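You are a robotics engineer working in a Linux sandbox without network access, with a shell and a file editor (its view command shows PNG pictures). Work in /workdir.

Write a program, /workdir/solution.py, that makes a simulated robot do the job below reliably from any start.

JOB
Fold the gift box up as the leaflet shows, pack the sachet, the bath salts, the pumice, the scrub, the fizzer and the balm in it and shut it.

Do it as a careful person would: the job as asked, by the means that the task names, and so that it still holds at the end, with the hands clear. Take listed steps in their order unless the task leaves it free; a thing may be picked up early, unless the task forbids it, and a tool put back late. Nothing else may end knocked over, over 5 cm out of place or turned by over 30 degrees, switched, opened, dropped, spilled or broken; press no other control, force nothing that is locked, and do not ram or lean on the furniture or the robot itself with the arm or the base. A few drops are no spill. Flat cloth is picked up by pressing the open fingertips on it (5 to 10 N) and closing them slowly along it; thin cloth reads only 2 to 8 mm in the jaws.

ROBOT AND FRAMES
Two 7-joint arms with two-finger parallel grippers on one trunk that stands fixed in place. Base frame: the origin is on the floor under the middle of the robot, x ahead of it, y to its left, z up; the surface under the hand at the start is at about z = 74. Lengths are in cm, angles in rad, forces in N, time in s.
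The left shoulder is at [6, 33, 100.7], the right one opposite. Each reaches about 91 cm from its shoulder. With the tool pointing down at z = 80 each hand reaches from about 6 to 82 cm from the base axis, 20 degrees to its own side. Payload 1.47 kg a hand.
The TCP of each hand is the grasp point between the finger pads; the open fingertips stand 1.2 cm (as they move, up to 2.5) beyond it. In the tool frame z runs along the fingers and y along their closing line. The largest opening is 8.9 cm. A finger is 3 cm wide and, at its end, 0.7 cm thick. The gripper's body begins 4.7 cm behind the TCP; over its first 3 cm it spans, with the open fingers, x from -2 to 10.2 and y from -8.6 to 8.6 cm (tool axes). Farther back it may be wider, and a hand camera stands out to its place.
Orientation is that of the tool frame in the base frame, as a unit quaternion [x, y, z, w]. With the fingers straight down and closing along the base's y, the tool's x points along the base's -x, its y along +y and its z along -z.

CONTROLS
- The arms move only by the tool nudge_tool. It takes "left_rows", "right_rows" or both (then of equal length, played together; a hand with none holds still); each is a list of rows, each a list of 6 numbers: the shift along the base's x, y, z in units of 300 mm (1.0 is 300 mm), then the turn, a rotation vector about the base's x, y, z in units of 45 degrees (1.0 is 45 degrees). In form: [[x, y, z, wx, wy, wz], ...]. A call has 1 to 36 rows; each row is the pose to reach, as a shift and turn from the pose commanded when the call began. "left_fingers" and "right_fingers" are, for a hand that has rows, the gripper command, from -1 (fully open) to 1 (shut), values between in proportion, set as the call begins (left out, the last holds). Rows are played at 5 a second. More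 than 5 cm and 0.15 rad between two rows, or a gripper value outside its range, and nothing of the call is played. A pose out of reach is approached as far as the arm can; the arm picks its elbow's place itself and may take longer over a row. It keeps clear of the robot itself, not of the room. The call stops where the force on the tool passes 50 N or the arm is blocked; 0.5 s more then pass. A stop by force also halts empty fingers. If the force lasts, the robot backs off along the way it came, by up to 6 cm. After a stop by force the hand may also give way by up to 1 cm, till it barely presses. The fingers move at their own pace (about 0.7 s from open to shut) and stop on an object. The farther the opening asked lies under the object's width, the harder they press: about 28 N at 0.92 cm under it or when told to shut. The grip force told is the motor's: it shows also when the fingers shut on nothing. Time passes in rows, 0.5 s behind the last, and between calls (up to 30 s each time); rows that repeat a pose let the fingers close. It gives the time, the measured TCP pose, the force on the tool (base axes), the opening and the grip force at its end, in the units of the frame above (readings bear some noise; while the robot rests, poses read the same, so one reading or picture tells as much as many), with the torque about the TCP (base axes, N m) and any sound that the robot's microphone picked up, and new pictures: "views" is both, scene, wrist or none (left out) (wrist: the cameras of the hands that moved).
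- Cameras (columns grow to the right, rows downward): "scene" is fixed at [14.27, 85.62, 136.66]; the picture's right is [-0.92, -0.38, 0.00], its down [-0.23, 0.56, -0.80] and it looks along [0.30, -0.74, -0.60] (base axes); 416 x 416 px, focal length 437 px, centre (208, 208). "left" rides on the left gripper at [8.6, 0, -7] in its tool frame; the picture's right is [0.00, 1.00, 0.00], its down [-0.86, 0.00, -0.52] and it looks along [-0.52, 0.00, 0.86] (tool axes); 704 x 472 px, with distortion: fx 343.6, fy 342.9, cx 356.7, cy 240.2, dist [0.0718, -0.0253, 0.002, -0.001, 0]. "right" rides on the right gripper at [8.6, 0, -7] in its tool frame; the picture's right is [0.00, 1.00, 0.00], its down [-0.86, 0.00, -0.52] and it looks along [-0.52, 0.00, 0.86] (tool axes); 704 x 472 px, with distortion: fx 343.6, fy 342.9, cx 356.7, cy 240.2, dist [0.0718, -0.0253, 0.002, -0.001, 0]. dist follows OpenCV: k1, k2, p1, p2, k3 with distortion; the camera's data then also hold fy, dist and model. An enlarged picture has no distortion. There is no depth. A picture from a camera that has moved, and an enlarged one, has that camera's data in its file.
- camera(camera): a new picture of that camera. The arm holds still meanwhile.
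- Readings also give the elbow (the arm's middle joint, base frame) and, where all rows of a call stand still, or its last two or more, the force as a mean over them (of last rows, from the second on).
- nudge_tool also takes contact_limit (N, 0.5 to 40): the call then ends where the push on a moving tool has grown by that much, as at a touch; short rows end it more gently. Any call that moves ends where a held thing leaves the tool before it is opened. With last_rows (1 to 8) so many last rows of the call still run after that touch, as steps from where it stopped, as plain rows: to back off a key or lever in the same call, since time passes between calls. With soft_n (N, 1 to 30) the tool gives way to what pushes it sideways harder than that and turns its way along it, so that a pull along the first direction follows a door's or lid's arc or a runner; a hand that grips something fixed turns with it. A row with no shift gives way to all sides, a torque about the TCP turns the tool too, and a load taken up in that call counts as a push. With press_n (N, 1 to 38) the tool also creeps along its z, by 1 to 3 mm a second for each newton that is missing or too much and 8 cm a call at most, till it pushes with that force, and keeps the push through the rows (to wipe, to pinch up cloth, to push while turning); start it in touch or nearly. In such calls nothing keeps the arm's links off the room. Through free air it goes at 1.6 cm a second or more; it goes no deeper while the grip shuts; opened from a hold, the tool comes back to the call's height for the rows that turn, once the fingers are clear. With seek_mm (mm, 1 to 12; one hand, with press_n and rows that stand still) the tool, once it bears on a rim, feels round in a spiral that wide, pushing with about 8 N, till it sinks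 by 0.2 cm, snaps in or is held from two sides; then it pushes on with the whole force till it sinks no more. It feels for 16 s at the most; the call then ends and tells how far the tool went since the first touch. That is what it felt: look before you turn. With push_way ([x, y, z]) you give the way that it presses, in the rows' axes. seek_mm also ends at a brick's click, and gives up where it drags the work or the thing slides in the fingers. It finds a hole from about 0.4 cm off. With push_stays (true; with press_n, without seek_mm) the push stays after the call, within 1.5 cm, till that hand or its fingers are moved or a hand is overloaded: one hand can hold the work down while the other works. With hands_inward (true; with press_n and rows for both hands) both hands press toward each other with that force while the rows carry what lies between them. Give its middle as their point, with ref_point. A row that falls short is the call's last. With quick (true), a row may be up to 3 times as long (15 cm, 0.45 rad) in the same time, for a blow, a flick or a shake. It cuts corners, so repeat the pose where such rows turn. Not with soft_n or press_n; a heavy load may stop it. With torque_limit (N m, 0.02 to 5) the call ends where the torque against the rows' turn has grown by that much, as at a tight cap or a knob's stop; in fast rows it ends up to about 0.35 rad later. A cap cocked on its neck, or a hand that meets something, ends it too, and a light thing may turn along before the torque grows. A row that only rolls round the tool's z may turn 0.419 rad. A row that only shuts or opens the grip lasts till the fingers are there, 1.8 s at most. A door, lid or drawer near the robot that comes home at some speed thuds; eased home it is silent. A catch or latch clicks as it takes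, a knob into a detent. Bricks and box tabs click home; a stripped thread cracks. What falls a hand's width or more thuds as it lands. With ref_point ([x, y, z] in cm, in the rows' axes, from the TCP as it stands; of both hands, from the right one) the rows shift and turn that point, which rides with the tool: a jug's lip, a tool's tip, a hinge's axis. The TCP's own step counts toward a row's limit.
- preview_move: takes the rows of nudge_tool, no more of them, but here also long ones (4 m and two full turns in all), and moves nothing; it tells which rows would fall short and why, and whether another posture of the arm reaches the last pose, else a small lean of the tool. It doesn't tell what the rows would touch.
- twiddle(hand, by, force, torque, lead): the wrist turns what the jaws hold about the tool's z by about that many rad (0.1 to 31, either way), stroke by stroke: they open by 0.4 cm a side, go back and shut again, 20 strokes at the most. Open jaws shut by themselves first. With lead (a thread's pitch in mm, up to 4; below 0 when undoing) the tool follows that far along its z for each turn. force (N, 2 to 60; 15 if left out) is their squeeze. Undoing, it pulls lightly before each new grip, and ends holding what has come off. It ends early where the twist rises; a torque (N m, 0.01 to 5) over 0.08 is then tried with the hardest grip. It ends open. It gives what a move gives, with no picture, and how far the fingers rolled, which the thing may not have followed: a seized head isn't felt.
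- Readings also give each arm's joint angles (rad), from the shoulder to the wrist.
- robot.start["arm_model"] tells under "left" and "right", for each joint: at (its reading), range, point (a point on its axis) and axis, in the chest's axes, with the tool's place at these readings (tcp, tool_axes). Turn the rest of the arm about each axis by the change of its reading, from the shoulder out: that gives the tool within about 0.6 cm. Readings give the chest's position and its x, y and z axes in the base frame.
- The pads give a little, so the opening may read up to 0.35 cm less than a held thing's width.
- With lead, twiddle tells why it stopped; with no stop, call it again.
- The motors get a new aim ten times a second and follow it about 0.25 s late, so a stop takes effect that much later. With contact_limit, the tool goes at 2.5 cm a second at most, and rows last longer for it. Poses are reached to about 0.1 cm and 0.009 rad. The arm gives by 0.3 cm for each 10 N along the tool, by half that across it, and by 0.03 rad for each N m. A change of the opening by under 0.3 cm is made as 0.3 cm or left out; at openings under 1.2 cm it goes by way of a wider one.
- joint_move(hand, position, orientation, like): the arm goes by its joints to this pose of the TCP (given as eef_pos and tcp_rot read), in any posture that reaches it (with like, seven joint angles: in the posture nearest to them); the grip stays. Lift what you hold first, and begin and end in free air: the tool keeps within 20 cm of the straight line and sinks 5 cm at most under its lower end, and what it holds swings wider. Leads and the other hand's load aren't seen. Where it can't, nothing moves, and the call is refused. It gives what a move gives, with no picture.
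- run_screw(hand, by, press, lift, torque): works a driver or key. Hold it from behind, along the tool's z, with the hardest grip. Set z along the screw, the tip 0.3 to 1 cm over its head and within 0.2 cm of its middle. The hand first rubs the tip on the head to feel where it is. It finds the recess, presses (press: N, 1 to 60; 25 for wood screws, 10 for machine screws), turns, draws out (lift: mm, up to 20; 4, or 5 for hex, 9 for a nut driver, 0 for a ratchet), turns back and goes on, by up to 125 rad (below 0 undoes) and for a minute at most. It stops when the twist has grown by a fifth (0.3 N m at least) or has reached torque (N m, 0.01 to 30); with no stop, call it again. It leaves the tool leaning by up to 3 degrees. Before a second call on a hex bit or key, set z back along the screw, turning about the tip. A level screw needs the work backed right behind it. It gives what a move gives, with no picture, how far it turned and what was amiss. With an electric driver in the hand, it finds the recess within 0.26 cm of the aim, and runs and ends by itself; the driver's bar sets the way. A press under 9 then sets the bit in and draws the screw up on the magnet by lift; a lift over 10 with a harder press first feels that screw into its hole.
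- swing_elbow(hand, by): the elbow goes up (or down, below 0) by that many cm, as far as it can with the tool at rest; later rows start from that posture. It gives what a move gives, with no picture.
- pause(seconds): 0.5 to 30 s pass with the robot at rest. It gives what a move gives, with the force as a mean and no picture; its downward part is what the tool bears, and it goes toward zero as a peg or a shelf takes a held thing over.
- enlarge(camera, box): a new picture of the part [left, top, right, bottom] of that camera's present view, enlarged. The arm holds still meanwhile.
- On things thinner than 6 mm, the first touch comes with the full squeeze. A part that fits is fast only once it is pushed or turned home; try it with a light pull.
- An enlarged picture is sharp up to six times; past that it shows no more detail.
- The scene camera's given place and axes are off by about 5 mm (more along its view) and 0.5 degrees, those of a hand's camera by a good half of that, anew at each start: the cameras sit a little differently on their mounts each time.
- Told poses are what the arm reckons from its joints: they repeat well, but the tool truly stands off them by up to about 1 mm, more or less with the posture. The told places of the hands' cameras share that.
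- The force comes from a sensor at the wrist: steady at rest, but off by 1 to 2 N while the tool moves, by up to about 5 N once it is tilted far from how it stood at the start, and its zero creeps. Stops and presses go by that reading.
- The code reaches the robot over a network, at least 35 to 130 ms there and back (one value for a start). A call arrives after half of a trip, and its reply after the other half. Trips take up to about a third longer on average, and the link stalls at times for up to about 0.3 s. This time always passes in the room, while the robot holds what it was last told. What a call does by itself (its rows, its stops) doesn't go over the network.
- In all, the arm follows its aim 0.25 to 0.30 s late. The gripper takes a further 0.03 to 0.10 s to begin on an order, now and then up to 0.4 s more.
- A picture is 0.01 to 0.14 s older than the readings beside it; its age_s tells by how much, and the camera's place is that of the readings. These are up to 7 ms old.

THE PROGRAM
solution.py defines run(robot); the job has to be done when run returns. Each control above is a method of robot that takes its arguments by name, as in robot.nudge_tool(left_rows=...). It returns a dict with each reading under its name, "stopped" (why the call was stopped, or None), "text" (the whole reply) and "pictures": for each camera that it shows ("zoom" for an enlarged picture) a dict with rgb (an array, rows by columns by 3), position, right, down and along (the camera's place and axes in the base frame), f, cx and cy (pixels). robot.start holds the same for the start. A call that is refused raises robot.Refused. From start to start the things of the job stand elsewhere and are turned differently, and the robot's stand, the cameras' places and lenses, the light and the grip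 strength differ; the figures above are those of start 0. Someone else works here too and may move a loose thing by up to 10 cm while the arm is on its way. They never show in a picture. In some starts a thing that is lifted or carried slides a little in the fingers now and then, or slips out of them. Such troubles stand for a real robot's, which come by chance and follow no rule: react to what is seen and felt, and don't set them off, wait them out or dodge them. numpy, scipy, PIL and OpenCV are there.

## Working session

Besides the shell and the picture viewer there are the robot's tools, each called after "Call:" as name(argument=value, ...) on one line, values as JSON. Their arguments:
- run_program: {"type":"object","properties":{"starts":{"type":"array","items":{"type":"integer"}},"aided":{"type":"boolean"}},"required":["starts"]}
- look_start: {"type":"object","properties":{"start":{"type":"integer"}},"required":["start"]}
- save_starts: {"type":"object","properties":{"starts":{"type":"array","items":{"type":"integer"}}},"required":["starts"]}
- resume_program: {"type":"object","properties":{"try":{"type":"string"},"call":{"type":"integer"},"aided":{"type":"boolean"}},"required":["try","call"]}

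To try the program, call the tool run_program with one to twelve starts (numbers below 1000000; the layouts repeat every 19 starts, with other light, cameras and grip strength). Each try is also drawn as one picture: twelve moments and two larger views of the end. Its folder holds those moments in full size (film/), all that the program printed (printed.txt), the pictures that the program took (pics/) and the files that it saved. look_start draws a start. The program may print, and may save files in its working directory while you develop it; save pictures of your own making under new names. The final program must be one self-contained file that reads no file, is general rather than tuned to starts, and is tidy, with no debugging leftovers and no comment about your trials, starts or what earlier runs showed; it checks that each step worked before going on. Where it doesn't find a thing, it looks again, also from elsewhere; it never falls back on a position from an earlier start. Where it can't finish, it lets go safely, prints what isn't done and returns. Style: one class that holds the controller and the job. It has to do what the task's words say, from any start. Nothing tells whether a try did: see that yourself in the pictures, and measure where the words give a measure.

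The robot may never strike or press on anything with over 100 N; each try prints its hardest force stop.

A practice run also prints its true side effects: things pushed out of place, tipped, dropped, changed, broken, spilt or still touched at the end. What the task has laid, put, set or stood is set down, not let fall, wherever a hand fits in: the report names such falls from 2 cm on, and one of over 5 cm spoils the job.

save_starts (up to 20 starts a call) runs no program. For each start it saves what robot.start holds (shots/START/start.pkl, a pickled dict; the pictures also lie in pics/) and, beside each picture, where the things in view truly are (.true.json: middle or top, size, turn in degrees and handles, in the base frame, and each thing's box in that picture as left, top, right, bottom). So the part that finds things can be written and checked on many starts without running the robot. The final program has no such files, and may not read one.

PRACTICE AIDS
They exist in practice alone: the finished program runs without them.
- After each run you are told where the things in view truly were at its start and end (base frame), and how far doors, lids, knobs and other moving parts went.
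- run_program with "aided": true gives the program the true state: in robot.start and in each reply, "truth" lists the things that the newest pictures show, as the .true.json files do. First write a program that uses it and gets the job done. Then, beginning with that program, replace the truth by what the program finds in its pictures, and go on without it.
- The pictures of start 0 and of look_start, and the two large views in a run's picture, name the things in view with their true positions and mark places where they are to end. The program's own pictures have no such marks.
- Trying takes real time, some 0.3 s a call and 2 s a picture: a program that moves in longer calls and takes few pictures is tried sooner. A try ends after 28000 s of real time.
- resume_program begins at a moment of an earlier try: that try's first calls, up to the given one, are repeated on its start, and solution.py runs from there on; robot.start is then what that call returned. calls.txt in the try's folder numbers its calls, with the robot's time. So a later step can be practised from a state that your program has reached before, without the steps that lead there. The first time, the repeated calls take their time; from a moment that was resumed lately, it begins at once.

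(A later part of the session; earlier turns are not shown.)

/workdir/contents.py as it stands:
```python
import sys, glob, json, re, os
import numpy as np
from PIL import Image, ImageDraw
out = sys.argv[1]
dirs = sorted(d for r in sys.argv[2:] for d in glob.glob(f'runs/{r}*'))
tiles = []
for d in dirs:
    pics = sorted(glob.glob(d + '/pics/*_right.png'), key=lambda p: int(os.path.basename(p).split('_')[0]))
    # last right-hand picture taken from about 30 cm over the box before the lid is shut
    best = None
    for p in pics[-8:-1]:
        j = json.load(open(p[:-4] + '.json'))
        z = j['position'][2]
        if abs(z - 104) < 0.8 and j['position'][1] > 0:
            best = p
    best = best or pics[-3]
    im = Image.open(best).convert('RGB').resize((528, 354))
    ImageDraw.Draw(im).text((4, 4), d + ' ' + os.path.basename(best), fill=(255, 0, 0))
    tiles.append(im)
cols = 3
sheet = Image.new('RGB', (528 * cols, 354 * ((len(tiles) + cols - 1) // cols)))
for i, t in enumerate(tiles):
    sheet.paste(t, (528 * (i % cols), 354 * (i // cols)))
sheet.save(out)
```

Call:
run_program(starts=[439,440,441,443,444,446])

```text
start 439: the program ran to its end; ended at 1105 s after 699 calls; force stops 0; side effects: none; picture: runs/124_start439/film.png
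truly, at the start (base frame, cm): gift box middle [50.4, 15.8, 74.1], turned 5.0 degrees; sachet middle [63.7, -24.7, 75.6], turned -130.0 degrees; gift box inside top [50.4, 16.0, 74.3], turned 5.0 degrees; bath salts middle [45.2, -18.5, 75.7], turned -139.0 degrees; pumice middle [57.6, -18.4, 75.5], turned -134.0 degrees; scrub middle [51.2, -12.4, 75.6], turned -142.0 degrees; fizzer middle [57.7, -30.9, 75.6], turned -134.0 degrees; balm middle [51.4, -24.7, 75.4], turned -124.0 degrees; gift box front wall middle [51.3, 5.3, 74.1], turned to -0.0 degrees (shut 90.0, open 0.0); gift box left front ear middle [39.3, 4.1, 74.1], turned to -0.0 degrees (shut 90.0, open 0.0); gift box wall top middle [51.6, 2.5, 74.1], turned to -0.0 degrees (shut 90.0, open 0.0); gift box left side middle [38.4, 14.8, 74.1], turned to 0.0 degrees (shut 90.0, open 0.0); gift box inner wall middle [51.8, -0.1, 74.1], turned to 0.0 degrees (shut 90.0, open 0.0); pink toiletry tray middle [54.5, -21.6, 74.6], turned -134.0 degrees; gift box right front ear middle [63.4, 6.1, 74.1], turned to -0.0 degrees (shut 90.0, open 0.0); gift box back wall middle [49.5, 26.4, 74.1], turned to -0.0 degrees (shut 90.0, open 0.0)
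truly, at the end (base frame, cm): gift box middle [43.2, 18.6, 74.1], turned 0.0 degrees; gift box inside top [43.2, 18.8, 74.3], turned 0.0 degrees; gift box wall top middle [43.2, 10.8, 78.9], turned to 91.3 degrees (shut 90.0, open 0.0); gift box right front ear middle [49.9, 10.8, 76.6], turned to 89.6 degrees (shut 90.0, open 0.0); gift box front wall middle [43.2, 10.5, 76.6], turned to 89.4 degrees (shut 90.0, open 0.0); gift box lid flap middle [43.2, 11.6, 76.9], turned to 86.7 degrees (shut 90.0, open 0.0); gift box inner wall middle [43.2, 11.2, 76.6], turned to 87.9 degrees (shut 90.0, open 0.0); gift box lid middle [43.2, 19.3, 78.9], turned to 93.0 degrees (shut 90.0, open 0.0); gift box right lid wing middle [52.2, 19.0, 77.1], turned to 97.2 degrees (shut 90.0, open 0.0); gift box right side middle [52.9, 18.6, 76.6], turned to 89.6 degrees (shut 90.0, open 0.0); gift box left lid wing middle [34.3, 19.1, 77.1], turned to 98.4 degrees (shut 90.0, open 0.0); pink toiletry tray middle [54.5, -21.6, 74.6], turned -134.0 degrees; gift box left side middle [33.6, 18.7, 76.6], turned to 90.0 degrees (shut 90.0, open 0.0); gift box right back ear middle [50.2, 26.5, 76.6], turned to 89.4 degrees (shut 90.0, open 0.0); gift box back wall middle [43.3, 26.9, 76.6], turned to 87.4 degrees (shut 90.0, open 0.0); gift box leaflet middle [82.4, 23.0, 87.3], turned -99.0 degrees
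truly, parts that move: gift box front wall turns from 90 (shut) to 0 (open) degrees: -0 at the start, -0 to 90.6 on the way, 89.4 at the end; gift box left front ear turns from 90 (shut) to 0 (open) degrees: -0 at the start, -60.2 to 146.9 on the way, 89.6 at the end; gift box wall top turns from 90 (shut) to 0 (open) degrees: -0 at the start, -0 to 98.6 on the way, 91.3 at the end; gift box left side turns from 90 (shut) to 0 (open) degrees: 0 at the start, 0 to 155.1 on the way, 90 at the end; gift box inner wall turns from 90 (shut) to 0 (open) degrees: 0 at the start, 0 to 109.9 on the way, 87.9 at the end; gift box right front ear turns from 90 (shut) to 0 (open) degrees: -0 at the start, -25 to 143.9 on the way, 89.6 at the end; gift box back wall turns from 90 (shut) to 0 (open) degrees: -0 at the start, -0 to 90.6 on the way, 87.4 at the end; gift box lid turns from 90 (shut) to 0 (open) degrees: 0 at the start, 0 to 93 on the way, 93 at the end
righting the far wall: stopped in row 1 (left hand): the arm was blocked (arm near the other arm); the commanded pose is now the measured one
The box is folded, packed and shut.

start 440: the program ran to its end; ended at 1139 s after 711 calls; force stops 0; side effects: none; picture: runs/124_start440/film.png
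truly, at the start (base frame, cm): gift box middle [57.7, 26.8, 74.1], turned -8.0 degrees; sachet middle [55.6, -4.4, 75.6], turned -16.0 degrees; gift box inside top [57.7, 27.0, 74.3], turned -8.0 degrees; bath salts middle [57.4, -23.9, 75.7], turned -25.0 degrees; pumice middle [52.3, -12.6, 75.5], turned -20.0 degrees; scrub middle [49.3, -20.9, 75.6], turned -28.0 degrees; fizzer middle [63.7, -7.5, 75.6], turned -20.0 degrees; balm middle [60.6, -15.7, 75.4], turned -10.0 degrees; pink toiletry tray middle [56.5, -14.1, 74.6], turned -20.0 degrees; gift box left front ear middle [44.2, 17.9, 74.1], turned to -0.0 degrees (shut 90.0, open 0.0); gift box left side middle [45.7, 28.5, 74.1], turned to 0.0 degrees (shut 90.0, open 0.0); gift box front wall middle [56.2, 16.4, 74.1], turned to -0.0 degrees (shut 90.0, open 0.0); gift box wall top middle [55.8, 13.7, 74.1], turned to -0.0 degrees (shut 90.0, open 0.0); gift box inner wall middle [55.4, 11.0, 74.1], turned to 0.0 degrees (shut 90.0, open 0.0); gift box left back ear middle [47.2, 39.0, 74.1], turned to 0.0 degrees (shut 90.0, open 0.0); gift box back wall middle [59.2, 37.3, 74.1], turned to -0.0 degrees (shut 90.0, open 0.0)
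truly, at the end (base frame, cm): gift box middle [48.2, 15.4, 74.1], turned 0.0 degrees; gift box inside top [48.2, 15.6, 74.3], turned 0.0 degrees; gift box wall top middle [48.2, 7.6, 78.9], turned to 90.9 degrees (shut 90.0, open 0.0); gift box right front ear middle [54.9, 7.6, 76.6], turned to 89.6 degrees (shut 90.0, open 0.0); gift box front wall middle [48.2, 7.3, 76.6], turned to 89.4 degrees (shut 90.0, open 0.0); gift box inner wall middle [48.2, 8.0, 76.6], turned to 88.3 degrees (shut 90.0, open 0.0); gift box lid flap middle [48.2, 8.4, 76.8], turned to 86.5 degrees (shut 90.0, open 0.0); pink toiletry tray middle [56.5, -14.1, 74.6], turned -20.0 degrees; gift box lid middle [48.2, 16.1, 78.9], turned to 93.1 degrees (shut 90.0, open 0.0); gift box right lid wing middle [57.1, 15.8, 77.0], turned to 98.7 degrees (shut 90.0, open 0.0); gift box right side middle [57.9, 15.4, 76.6], turned to 89.6 degrees (shut 90.0, open 0.0); gift box left lid wing middle [39.3, 15.9, 77.0], turned to 98.7 degrees (shut 90.0, open 0.0); gift box left side middle [38.6, 15.5, 76.6], turned to 90.0 degrees (shut 90.0, open 0.0); gift box right back ear middle [55.2, 23.3, 76.6], turned to 89.4 degrees (shut 90.0, open 0.0); gift box back wall middle [48.2, 23.7, 76.6], turned to 87.4 degrees (shut 90.0, open 0.0); gift box leaflet middle [89.9, 12.3, 87.3], turned -72.0 degrees
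truly, parts that move: gift box left front ear turns from 90 (shut) to 0 (open) degrees: -0 at the start, -56.4 to 146.1 on the way, 89.6 at the end; gift box left side turns from 90 (shut) to 0 (open) degrees: 0 at the start, 0 to 153.9 on the way, 90 at the end; gift box front wall turns from 90 (shut) to 0 (open) degrees: -0 at the start, -0 to 90.6 on the way, 89.4 at the end; gift box wall top turns from 90 (shut) to 0 (open) degrees: -0 at the start, -0 to 98.1 on the way, 90.9 at the end; gift box inner wall turns from 90 (shut) to 0 (open) degrees: 0 at the start, 0 to 109.7 on the way, 88.3 at the end; gift box left back ear turns from 90 (shut) to 0 (open) degrees: 0 at the start, -56.4 to 147.9 on the way, 89.4 at the end; gift box back wall turns from 90 (shut) to 0 (open) degrees: -0 at the start, -0 to 90.6 on the way, 87.4 at the end; gift box lid turns from 90 (shut) to 0 (open) degrees: 0 at the start, 0 to 93.2 on the way, 93.1 at the end
The box is folded, packed and shut.

start 441: the program ran to its end; ended at 1087 s after 686 calls; force stops 0; side effects: none; picture: runs/124_start441/film.png
truly, at the start (base frame, cm): gift box middle [57.3, 16.7, 74.1], turned 9.0 degrees; sachet middle [55.7, -13.6, 75.6], turned -57.0 degrees; gift box inside top [57.3, 16.9, 74.3], turned 9.0 degrees; bath salts middle [44.4, -29.5, 75.7], turned -66.0 degrees; pumice middle [47.9, -17.6, 75.5], turned -61.0 degrees; scrub middle [40.2, -22.0, 75.6], turned -69.0 degrees; fizzer middle [59.9, -21.2, 75.6], turned -61.0 degrees; balm middle [52.1, -25.3, 75.4], turned -51.0 degrees; gift box left side middle [45.4, 14.9, 74.1], turned to 0.0 degrees (shut 90.0, open 0.0); gift box left front ear middle [47.0, 4.3, 74.1], turned to -0.0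 degrees (shut 90.0, open 0.0); gift box left back ear middle [43.8, 25.3, 74.1], turned to 0.0 degrees (shut 90.0, open 0.0); gift box front wall middle [58.9, 6.3, 74.1], turned to -0.0 degrees (shut 90.0, open 0.0); gift box wall top middle [59.3, 3.6, 74.1], turned to -0.0 degrees (shut 90.0, open 0.0); gift box inner wall middle [59.7, 0.9, 74.1], turned to 0.0 degrees (shut 90.0, open 0.0); gift box back wall middle [55.6, 27.2, 74.1], turned to -0.0 degrees (shut 90.0, open 0.0); gift box left lid wing middle [43.1, 35.7, 74.1], turned to 0.0 degrees (shut 90.0, open 0.0)
truly, at the end (base frame, cm): gift box middle [43.2, 18.5, 74.1], turned 0.0 degrees; gift box inside top [43.2, 18.7, 74.3], turned 0.0 degrees; gift box wall top middle [43.1, 10.7, 79.0], turned to 88.9 degrees (shut 90.0, open 0.0); gift box right front ear middle [49.9, 10.6, 76.6], turned to 89.6 degrees (shut 90.0, open 0.0); gift box front wall middle [43.1, 10.3, 76.6], turned to 89.4 degrees (shut 90.0, open 0.0); gift box inner wall middle [43.1, 11.1, 76.6], turned to 90.3 degrees (shut 90.0, open 0.0); gift box lid flap middle [43.2, 11.5, 76.9], turned to 86.7 degrees (shut 90.0, open 0.0); gift box lid middle [43.2, 19.2, 78.9], turned to 92.9 degrees (shut 90.0, open 0.0); gift box right lid wing middle [52.1, 18.9, 77.1], turned to 97.9 degrees (shut 90.0, open 0.0); gift box right side middle [52.9, 18.5, 76.6], turned to 89.3 degrees (shut 90.0, open 0.0); pink toiletry tray middle [50.0, -21.5, 74.6], turned -61.0 degrees; gift box left lid wing middle [34.3, 19.0, 77.1], turned to 98.2 degrees (shut 90.0, open 0.0); gift box left side middle [33.5, 18.6, 76.6], turned to 90.0 degrees (shut 90.0, open 0.0); gift box right back ear middle [50.2, 26.3, 76.6], turned to 89.4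 degrees (shut 90.0, open 0.0); gift box back wall middle [43.2, 26.8, 76.6], turned to 87.4 degrees (shut 90.0, open 0.0); gift box leaflet middle [83.7, 6.0, 87.3], turned -84.0 degrees
truly, parts that move: gift box left side turns from 90 (shut) to 0 (open) degrees: 0 at the start, 0 to 154.2 on the way, 90 at the end; gift box left front ear turns from 90 (shut) to 0 (open) degrees: -0 at the start, -57.4 to 148 on the way, 89.6 at the end; gift box left back ear turns from 90 (shut) to 0 (open) degrees: 0 at the start, -57.3 to 146.4 on the way, 89.4 at the end; gift box front wall turns from 90 (shut) to 0 (open) degrees: -0 at the start, -0 to 90.6 on the way, 89.4 at the end; gift box wall top turns from 90 (shut) to 0 (open) degrees: -0 at the start, -0 to 97.7 on the way, 88.9 at the end; gift box inner wall turns from 90 (shut) to 0 (open) degrees: 0 at the start, 0 to 109.8 on the way, 90.3 at the end; gift box back wall turns from 90 (shut) to 0 (open) degrees: -0 at the start, -0 to 90.6 on the way, 87.4 at the end; gift box left lid wing turns from 90 (shut) to 0 (open) degrees: 0 at the start, 0 to 171.7 on the way, 98.2 at the end
The box is folded, packed and shut.

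start 443: the program ran to its end; ended at 1117 s after 737 calls; force stops 0; side effects: none; picture: runs/124_start443/film.png
truly, at the start (base frame, cm): gift box middle [59.8, 25.8, 74.1], turned -4.0 degrees; sachet middle [46.1, -18.1, 75.6], turned 84.0 degrees; gift box inside top [59.8, 25.9, 74.3], turned -4.0 degrees; bath salts middle [64.9, -12.8, 75.7], turned 75.0 degrees; pumice middle [54.7, -19.8, 75.5], turned 80.0 degrees; scrub middle [63.4, -21.2, 75.6], turned 72.0 degrees; fizzer middle [47.6, -9.5, 75.6], turned 80.0 degrees; balm middle [56.3, -11.1, 75.4], turned 90.0 degrees; pink toiletry tray middle [55.5, -15.5, 74.6], turned 80.0 degrees; gift box left front ear middle [47.0, 15.9, 74.1], turned to -0.0 degrees (shut 90.0, open 0.0); gift box left side middle [47.8, 26.7, 74.1], turned to 0.0 degrees (shut 90.0, open 0.0); gift box front wall middle [59.0, 15.2, 74.1], turned to -0.0 degrees (shut 90.0, open 0.0); gift box wall top middle [58.8, 12.5, 74.1], turned to -0.0 degrees (shut 90.0, open 0.0); gift box inner wall middle [58.6, 9.8, 74.1], turned to 0.0 degrees (shut 90.0, open 0.0); gift box left back ear middle [48.6, 37.2, 74.1], turned to 0.0 degrees (shut 90.0, open 0.0); gift box back wall middle [60.6, 36.3, 74.1], turned to -0.0 degrees (shut 90.0, open 0.0)
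truly, at the end (base frame, cm): gift box middle [49.1, 13.7, 74.1], turned -5.0 degrees; gift box inside top [49.1, 13.9, 74.3], turned -5.0 degrees; gift box wall top middle [48.4, 5.9, 78.9], turned to 91.1 degrees (shut 90.0, open 0.0); gift box right front ear middle [55.1, 5.3, 76.6], turned to 89.6 degrees (shut 90.0, open 0.0); gift box front wall middle [48.4, 5.6, 76.6], turned to 89.4 degrees (shut 90.0, open 0.0); gift box lid flap middle [48.5, 6.7, 76.9], turned to 86.6 degrees (shut 90.0, open 0.0); gift box inner wall middle [48.5, 6.3, 76.6], turned to 88.1 degrees (shut 90.0, open 0.0); pink toiletry tray middle [55.5, -15.5, 74.6], turned 80.0 degrees; gift box right lid wing middle [58.1, 13.4, 77.1], turned to 98.1 degrees (shut 90.0, open 0.0); gift box right side middle [58.7, 12.9, 76.6], turned to 89.6 degrees (shut 90.0, open 0.0); gift box lid middle [49.2, 14.4, 78.9], turned to 93.0 degrees (shut 90.0, open 0.0); gift box left lid wing middle [40.2, 14.9, 77.1], turned to 98.2 degrees (shut 90.0, open 0.0); gift box left side middle [39.5, 14.6, 76.6], turned to 89.9 degrees (shut 90.0, open 0.0); gift box right back ear middle [56.7, 20.9, 76.6], turned to 89.4 degrees (shut 90.0, open 0.0); gift box back wall middle [49.8, 22.0, 76.6], turned to 87.4 degrees (shut 90.0, open 0.0); gift box leaflet middle [90.1, 20.2, 87.3], turned -77.0 degrees
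truly, parts that move: gift box left front ear turns from 90 (shut) to 0 (open) degrees: -0 at the start, -59.4 to 145.8 on the way, 89.6 at the end; gift box left side turns from 90 (shut) to 0 (open) degrees: 0 at the start, 0 to 154.8 on the way, 89.9 at the end; gift box front wall turns from 90 (shut) to 0 (open) degrees: -0 at the start, -0 to 90.6 on the way, 89.4 at the end; gift box wall top turns from 90 (shut) to 0 (open) degrees: -0 at the start, -0 to 97.7 on the way, 91.1 at the end; gift box inner wall turns from 90 (shut) to 0 (open) degrees: 0 at the start, 0 to 109.5 on the way, 88.1 at the end; gift box left back ear turns from 90 (shut) to 0 (open) degrees: 0 at the start, -59.4 to 145.5 on the way, 89.4 at the end; gift box back wall turns from 90 (shut) to 0 (open) degrees: -0 at the start, -0 to 90.6 on the way, 87.4 at the end; gift box lid turns from 90 (shut) to 0 (open) degrees: 0 at the start, 0 to 93.1 on the way, 93 at the end
packing the pumice: stopped in row 7 (right hand): the held thing left the tool; the commanded pose is now the measured one
The box is folded, packed and shut.

start 444: the program ran to its end; ended at 1123 s after 732 calls; force stops 0; side effects: none; picture: runs/124_start444/film.png
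truly, at the start (base frame, cm): gift box middle [42.4, 7.2, 74.1], turned -6.0 degrees; sachet middle [46.4, -22.9, 75.6], turned 9.0 degrees; gift box inside top [42.4, 7.3, 74.3], turned -6.0 degrees; bath salts middle [56.4, -39.7, 75.7], turned 0.0 degrees; pumice middle [47.0, -31.7, 75.5], turned 5.0 degrees; scrub middle [47.8, -40.4, 75.6], turned -3.0 degrees; fizzer middle [55.1, -22.1, 75.6], turned 5.0 degrees; balm middle [55.7, -30.9, 75.4], turned 15.0 degrees; gift box front wall middle [41.3, -3.4, 74.1], turned to -0.0 degrees (shut 90.0, open 0.0); gift box wall top middle [41.0, -6.1, 74.1], turned to -0.0 degrees (shut 90.0, open 0.0); gift box right front ear middle [53.3, -4.7, 74.1], turned to -0.0 degrees (shut 90.0, open 0.0); gift box right side middle [54.4, 6.0, 74.1], turned to 0.0 degrees (shut 90.0, open 0.0); gift box inner wall middle [40.8, -8.8, 74.1], turned to 0.0 degrees (shut 90.0, open 0.0); gift box leaflet middle [70.1, 10.2, 87.3], turned -98.0 degrees; gift box left front ear middle [29.3, -2.3, 74.1], turned to -0.0 degrees (shut 90.0, open 0.0); gift box back wall middle [43.4, 17.7, 74.1], turned to -0.0 degrees (shut 90.0, open 0.0)
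truly, at the end (base frame, cm): gift box middle [43.1, 18.4, 74.1], turned 0.0 degrees; gift box inside top [43.1, 18.6, 74.3], turned 0.0 degrees; gift box wall top middle [43.1, 10.5, 78.9], turned to 91.6 degrees (shut 90.0, open 0.0); gift box right front ear middle [49.9, 10.5, 76.6], turned to 89.6 degrees (shut 90.0, open 0.0); gift box front wall middle [43.1, 10.2, 76.6], turned to 89.4 degrees (shut 90.0, open 0.0); gift box inner wall middle [43.1, 10.9, 76.6], turned to 87.6 degrees (shut 90.0, open 0.0); gift box lid flap middle [43.1, 11.4, 76.8], turned to 86.5 degrees (shut 90.0, open 0.0); gift box leaflet middle [70.1, 10.2, 87.3], turned -98.0 degrees; gift box lid middle [43.1, 19.1, 78.9], turned to 93.1 degrees (shut 90.0, open 0.0); gift box right lid wing middle [52.1, 18.8, 77.0], turned to 98.3 degrees (shut 90.0, open 0.0); gift box right side middle [52.8, 18.4, 76.6], turned to 89.7 degrees (shut 90.0, open 0.0); gift box left lid wing middle [34.2, 18.8, 77.0], turned to 99.3 degrees (shut 90.0, open 0.0); gift box left side middle [33.5, 18.4, 76.6], turned to 89.9 degrees (shut 90.0, open 0.0); gift box right back ear middle [50.1, 26.2, 76.6], turned to 89.4 degrees (shut 90.0, open 0.0); gift box back wall middle [43.2, 26.7, 76.6], turned to 87.5 degrees (shut 90.0, open 0.0); pink toiletry tray middle [51.4, -31.3, 74.6], turned 5.0 degrees
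truly, parts that move: gift box front wall turns from 90 (shut) to 0 (open) degrees: -0 at the start, -0 to 90.6 on the way, 89.4 at the end; gift box wall top turns from 90 (shut) to 0 (open) degrees: -0 at the start, -0 to 97.8 on the way, 91.6 at the end; gift box right front ear turns from 90 (shut) to 0 (open) degrees: -0 at the start, -34.2 to 145.9 on the way, 89.6 at the end; gift box right side turns from 90 (shut) to 0 (open) degrees: 0 at the start, 0 to 148.2 on the way, 89.7 at the end; gift box inner wall turns from 90 (shut) to 0 (open) degrees: 0 at the start, 0 to 110.4 on the way, 87.6 at the end; gift box left front ear turns from 90 (shut) to 0 (open) degrees: -0 at the start, -57.9 to 147.3 on the way, 89.6 at the end; gift box back wall turns from 90 (shut) to 0 (open) degrees: -0 at the start, -0 to 90.6 on the way, 87.5 at the end; gift box lid turns from 90 (shut) to 0 (open) degrees: 0 at the start, 0 to 93.2 on the way, 93.1 at the end
packing the balm: the jaws have missed it
The box is folded, packed and shut.

start 446: the program ran to its end; ended at 1110 s after 724 calls; force stops 0; side effects: none; picture: runs/124_start446/film.png
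truly, at the start (base frame, cm): gift box middle [52.3, 18.1, 74.1], turned 7.0 degrees; sachet middle [51.5, -19.3, 75.6], turned 84.0 degrees; gift box inside top [52.2, 18.3, 74.3], turned 7.0 degrees; bath salts middle [70.3, -13.8, 75.7], turned 75.0 degrees; pumice middle [60.2, -20.9, 75.5], turned 80.0 degrees; scrub middle [68.9, -22.3, 75.6], turned 72.0 degrees; fizzer middle [53.0, -10.7, 75.6], turned 80.0 degrees; balm middle [61.6, -12.2, 75.4], turned 90.0 degrees; gift box left side middle [40.3, 16.6, 74.1], turned to 0.0 degrees (shut 90.0, open 0.0); gift box left back ear middle [39.0, 27.1, 74.1], turned to 0.0 degrees (shut 90.0, open 0.0); gift box left front ear middle [41.6, 6.0, 74.1], turned to -0.0 degrees (shut 90.0, open 0.0); gift box back wall middle [51.0, 28.6, 74.1], turned to -0.0 degrees (shut 90.0, open 0.0); gift box front wall middle [53.6, 7.6, 74.1], turned to -0.0 degrees (shut 90.0, open 0.0); pink toiletry tray middle [60.9, -16.6, 74.6], turned 80.0 degrees; gift box wall top middle [53.9, 4.9, 74.1], turned to -0.0 degrees (shut 90.0, open 0.0); gift box left lid wing middle [38.7, 37.5, 74.1], turned to 0.0 degrees (shut 90.0, open 0.0)
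truly, at the end (base frame, cm): gift box middle [43.2, 18.8, 74.1], turned 0.0 degrees; gift box inside top [43.2, 18.9, 74.3], turned 0.0 degrees; gift box wall top middle [43.2, 10.9, 78.9], turned to 91.3 degrees (shut 90.0, open 0.0); gift box right front ear middle [49.9, 10.9, 76.6], turned to 89.6 degrees (shut 90.0, open 0.0); gift box front wall middle [43.2, 10.6, 76.6], turned to 89.4 degrees (shut 90.0, open 0.0); gift box lid flap middle [43.2, 11.8, 76.9], turned to 86.6 degrees (shut 90.0, open 0.0); gift box inner wall middle [43.2, 11.3, 76.6], turned to 87.9 degrees (shut 90.0, open 0.0); gift box lid middle [43.2, 19.5, 78.9], turned to 93.0 degrees (shut 90.0, open 0.0); gift box right lid wing middle [52.1, 19.2, 77.1], turned to 98.1 degrees (shut 90.0, open 0.0); gift box right side middle [52.9, 18.8, 76.6], turned to 89.6 degrees (shut 90.0, open 0.0); pink toiletry tray middle [60.9, -16.6, 74.6], turned 80.0 degrees; gift box left lid wing middle [34.3, 19.2, 77.1], turned to 98.3 degrees (shut 90.0, open 0.0); gift box left side middle [33.6, 18.8, 76.6], turned to 91.5 degrees (shut 90.0, open 0.0); gift box right back ear middle [50.2, 26.6, 76.6], turned to 89.4 degrees (shut 90.0, open 0.0); gift box back wall middle [43.2, 27.0, 76.6], turned to 87.4 degrees (shut 90.0, open 0.0); gift box leaflet middle [80.7, 18.3, 87.3], turned -88.0 degrees
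truly, parts that move: gift box left side turns from 90 (shut) to 0 (open) degrees: 0 at the start, 0 to 155.1 on the way, 91.5 at the end; gift box left back ear turns from 90 (shut) to 0 (open) degrees: 0 at the start, -60.3 to 148.3 on the way, 89.5 at the end; gift box left front ear turns from 90 (shut) to 0 (open) degrees: -0 at the start, -60.3 to 150.8 on the way, 89.6 at the end; gift box back wall turns from 90 (shut) to 0 (open) degrees: -0 at the start, -0 to 90.6 on the way, 87.4 at the end; gift box front wall turns from 90 (shut) to 0 (open) degrees: -0 at the start, -0 to 90.8 on the way, 89.4 at the end; gift box wall top turns from 90 (shut) to 0 (open) degrees: -0 at the start, -0 to 99 on the way, 91.3 at the end; gift box left lid wing turns from 90 (shut) to 0 (open) degrees: 0 at the start, 0 to 172 on the way, 98.3 at the end; gift box inner wall turns from 90 (shut) to 0 (open) degrees: 0 at the start, 0 to 110.1 on the way, 87.9 at the end
packing the scrub: the jaws have missed it
The box is folded, packed and shut.
```

```bash
cd /workdir && python3 contents.py c.png 124
```

```text
(no output)
```

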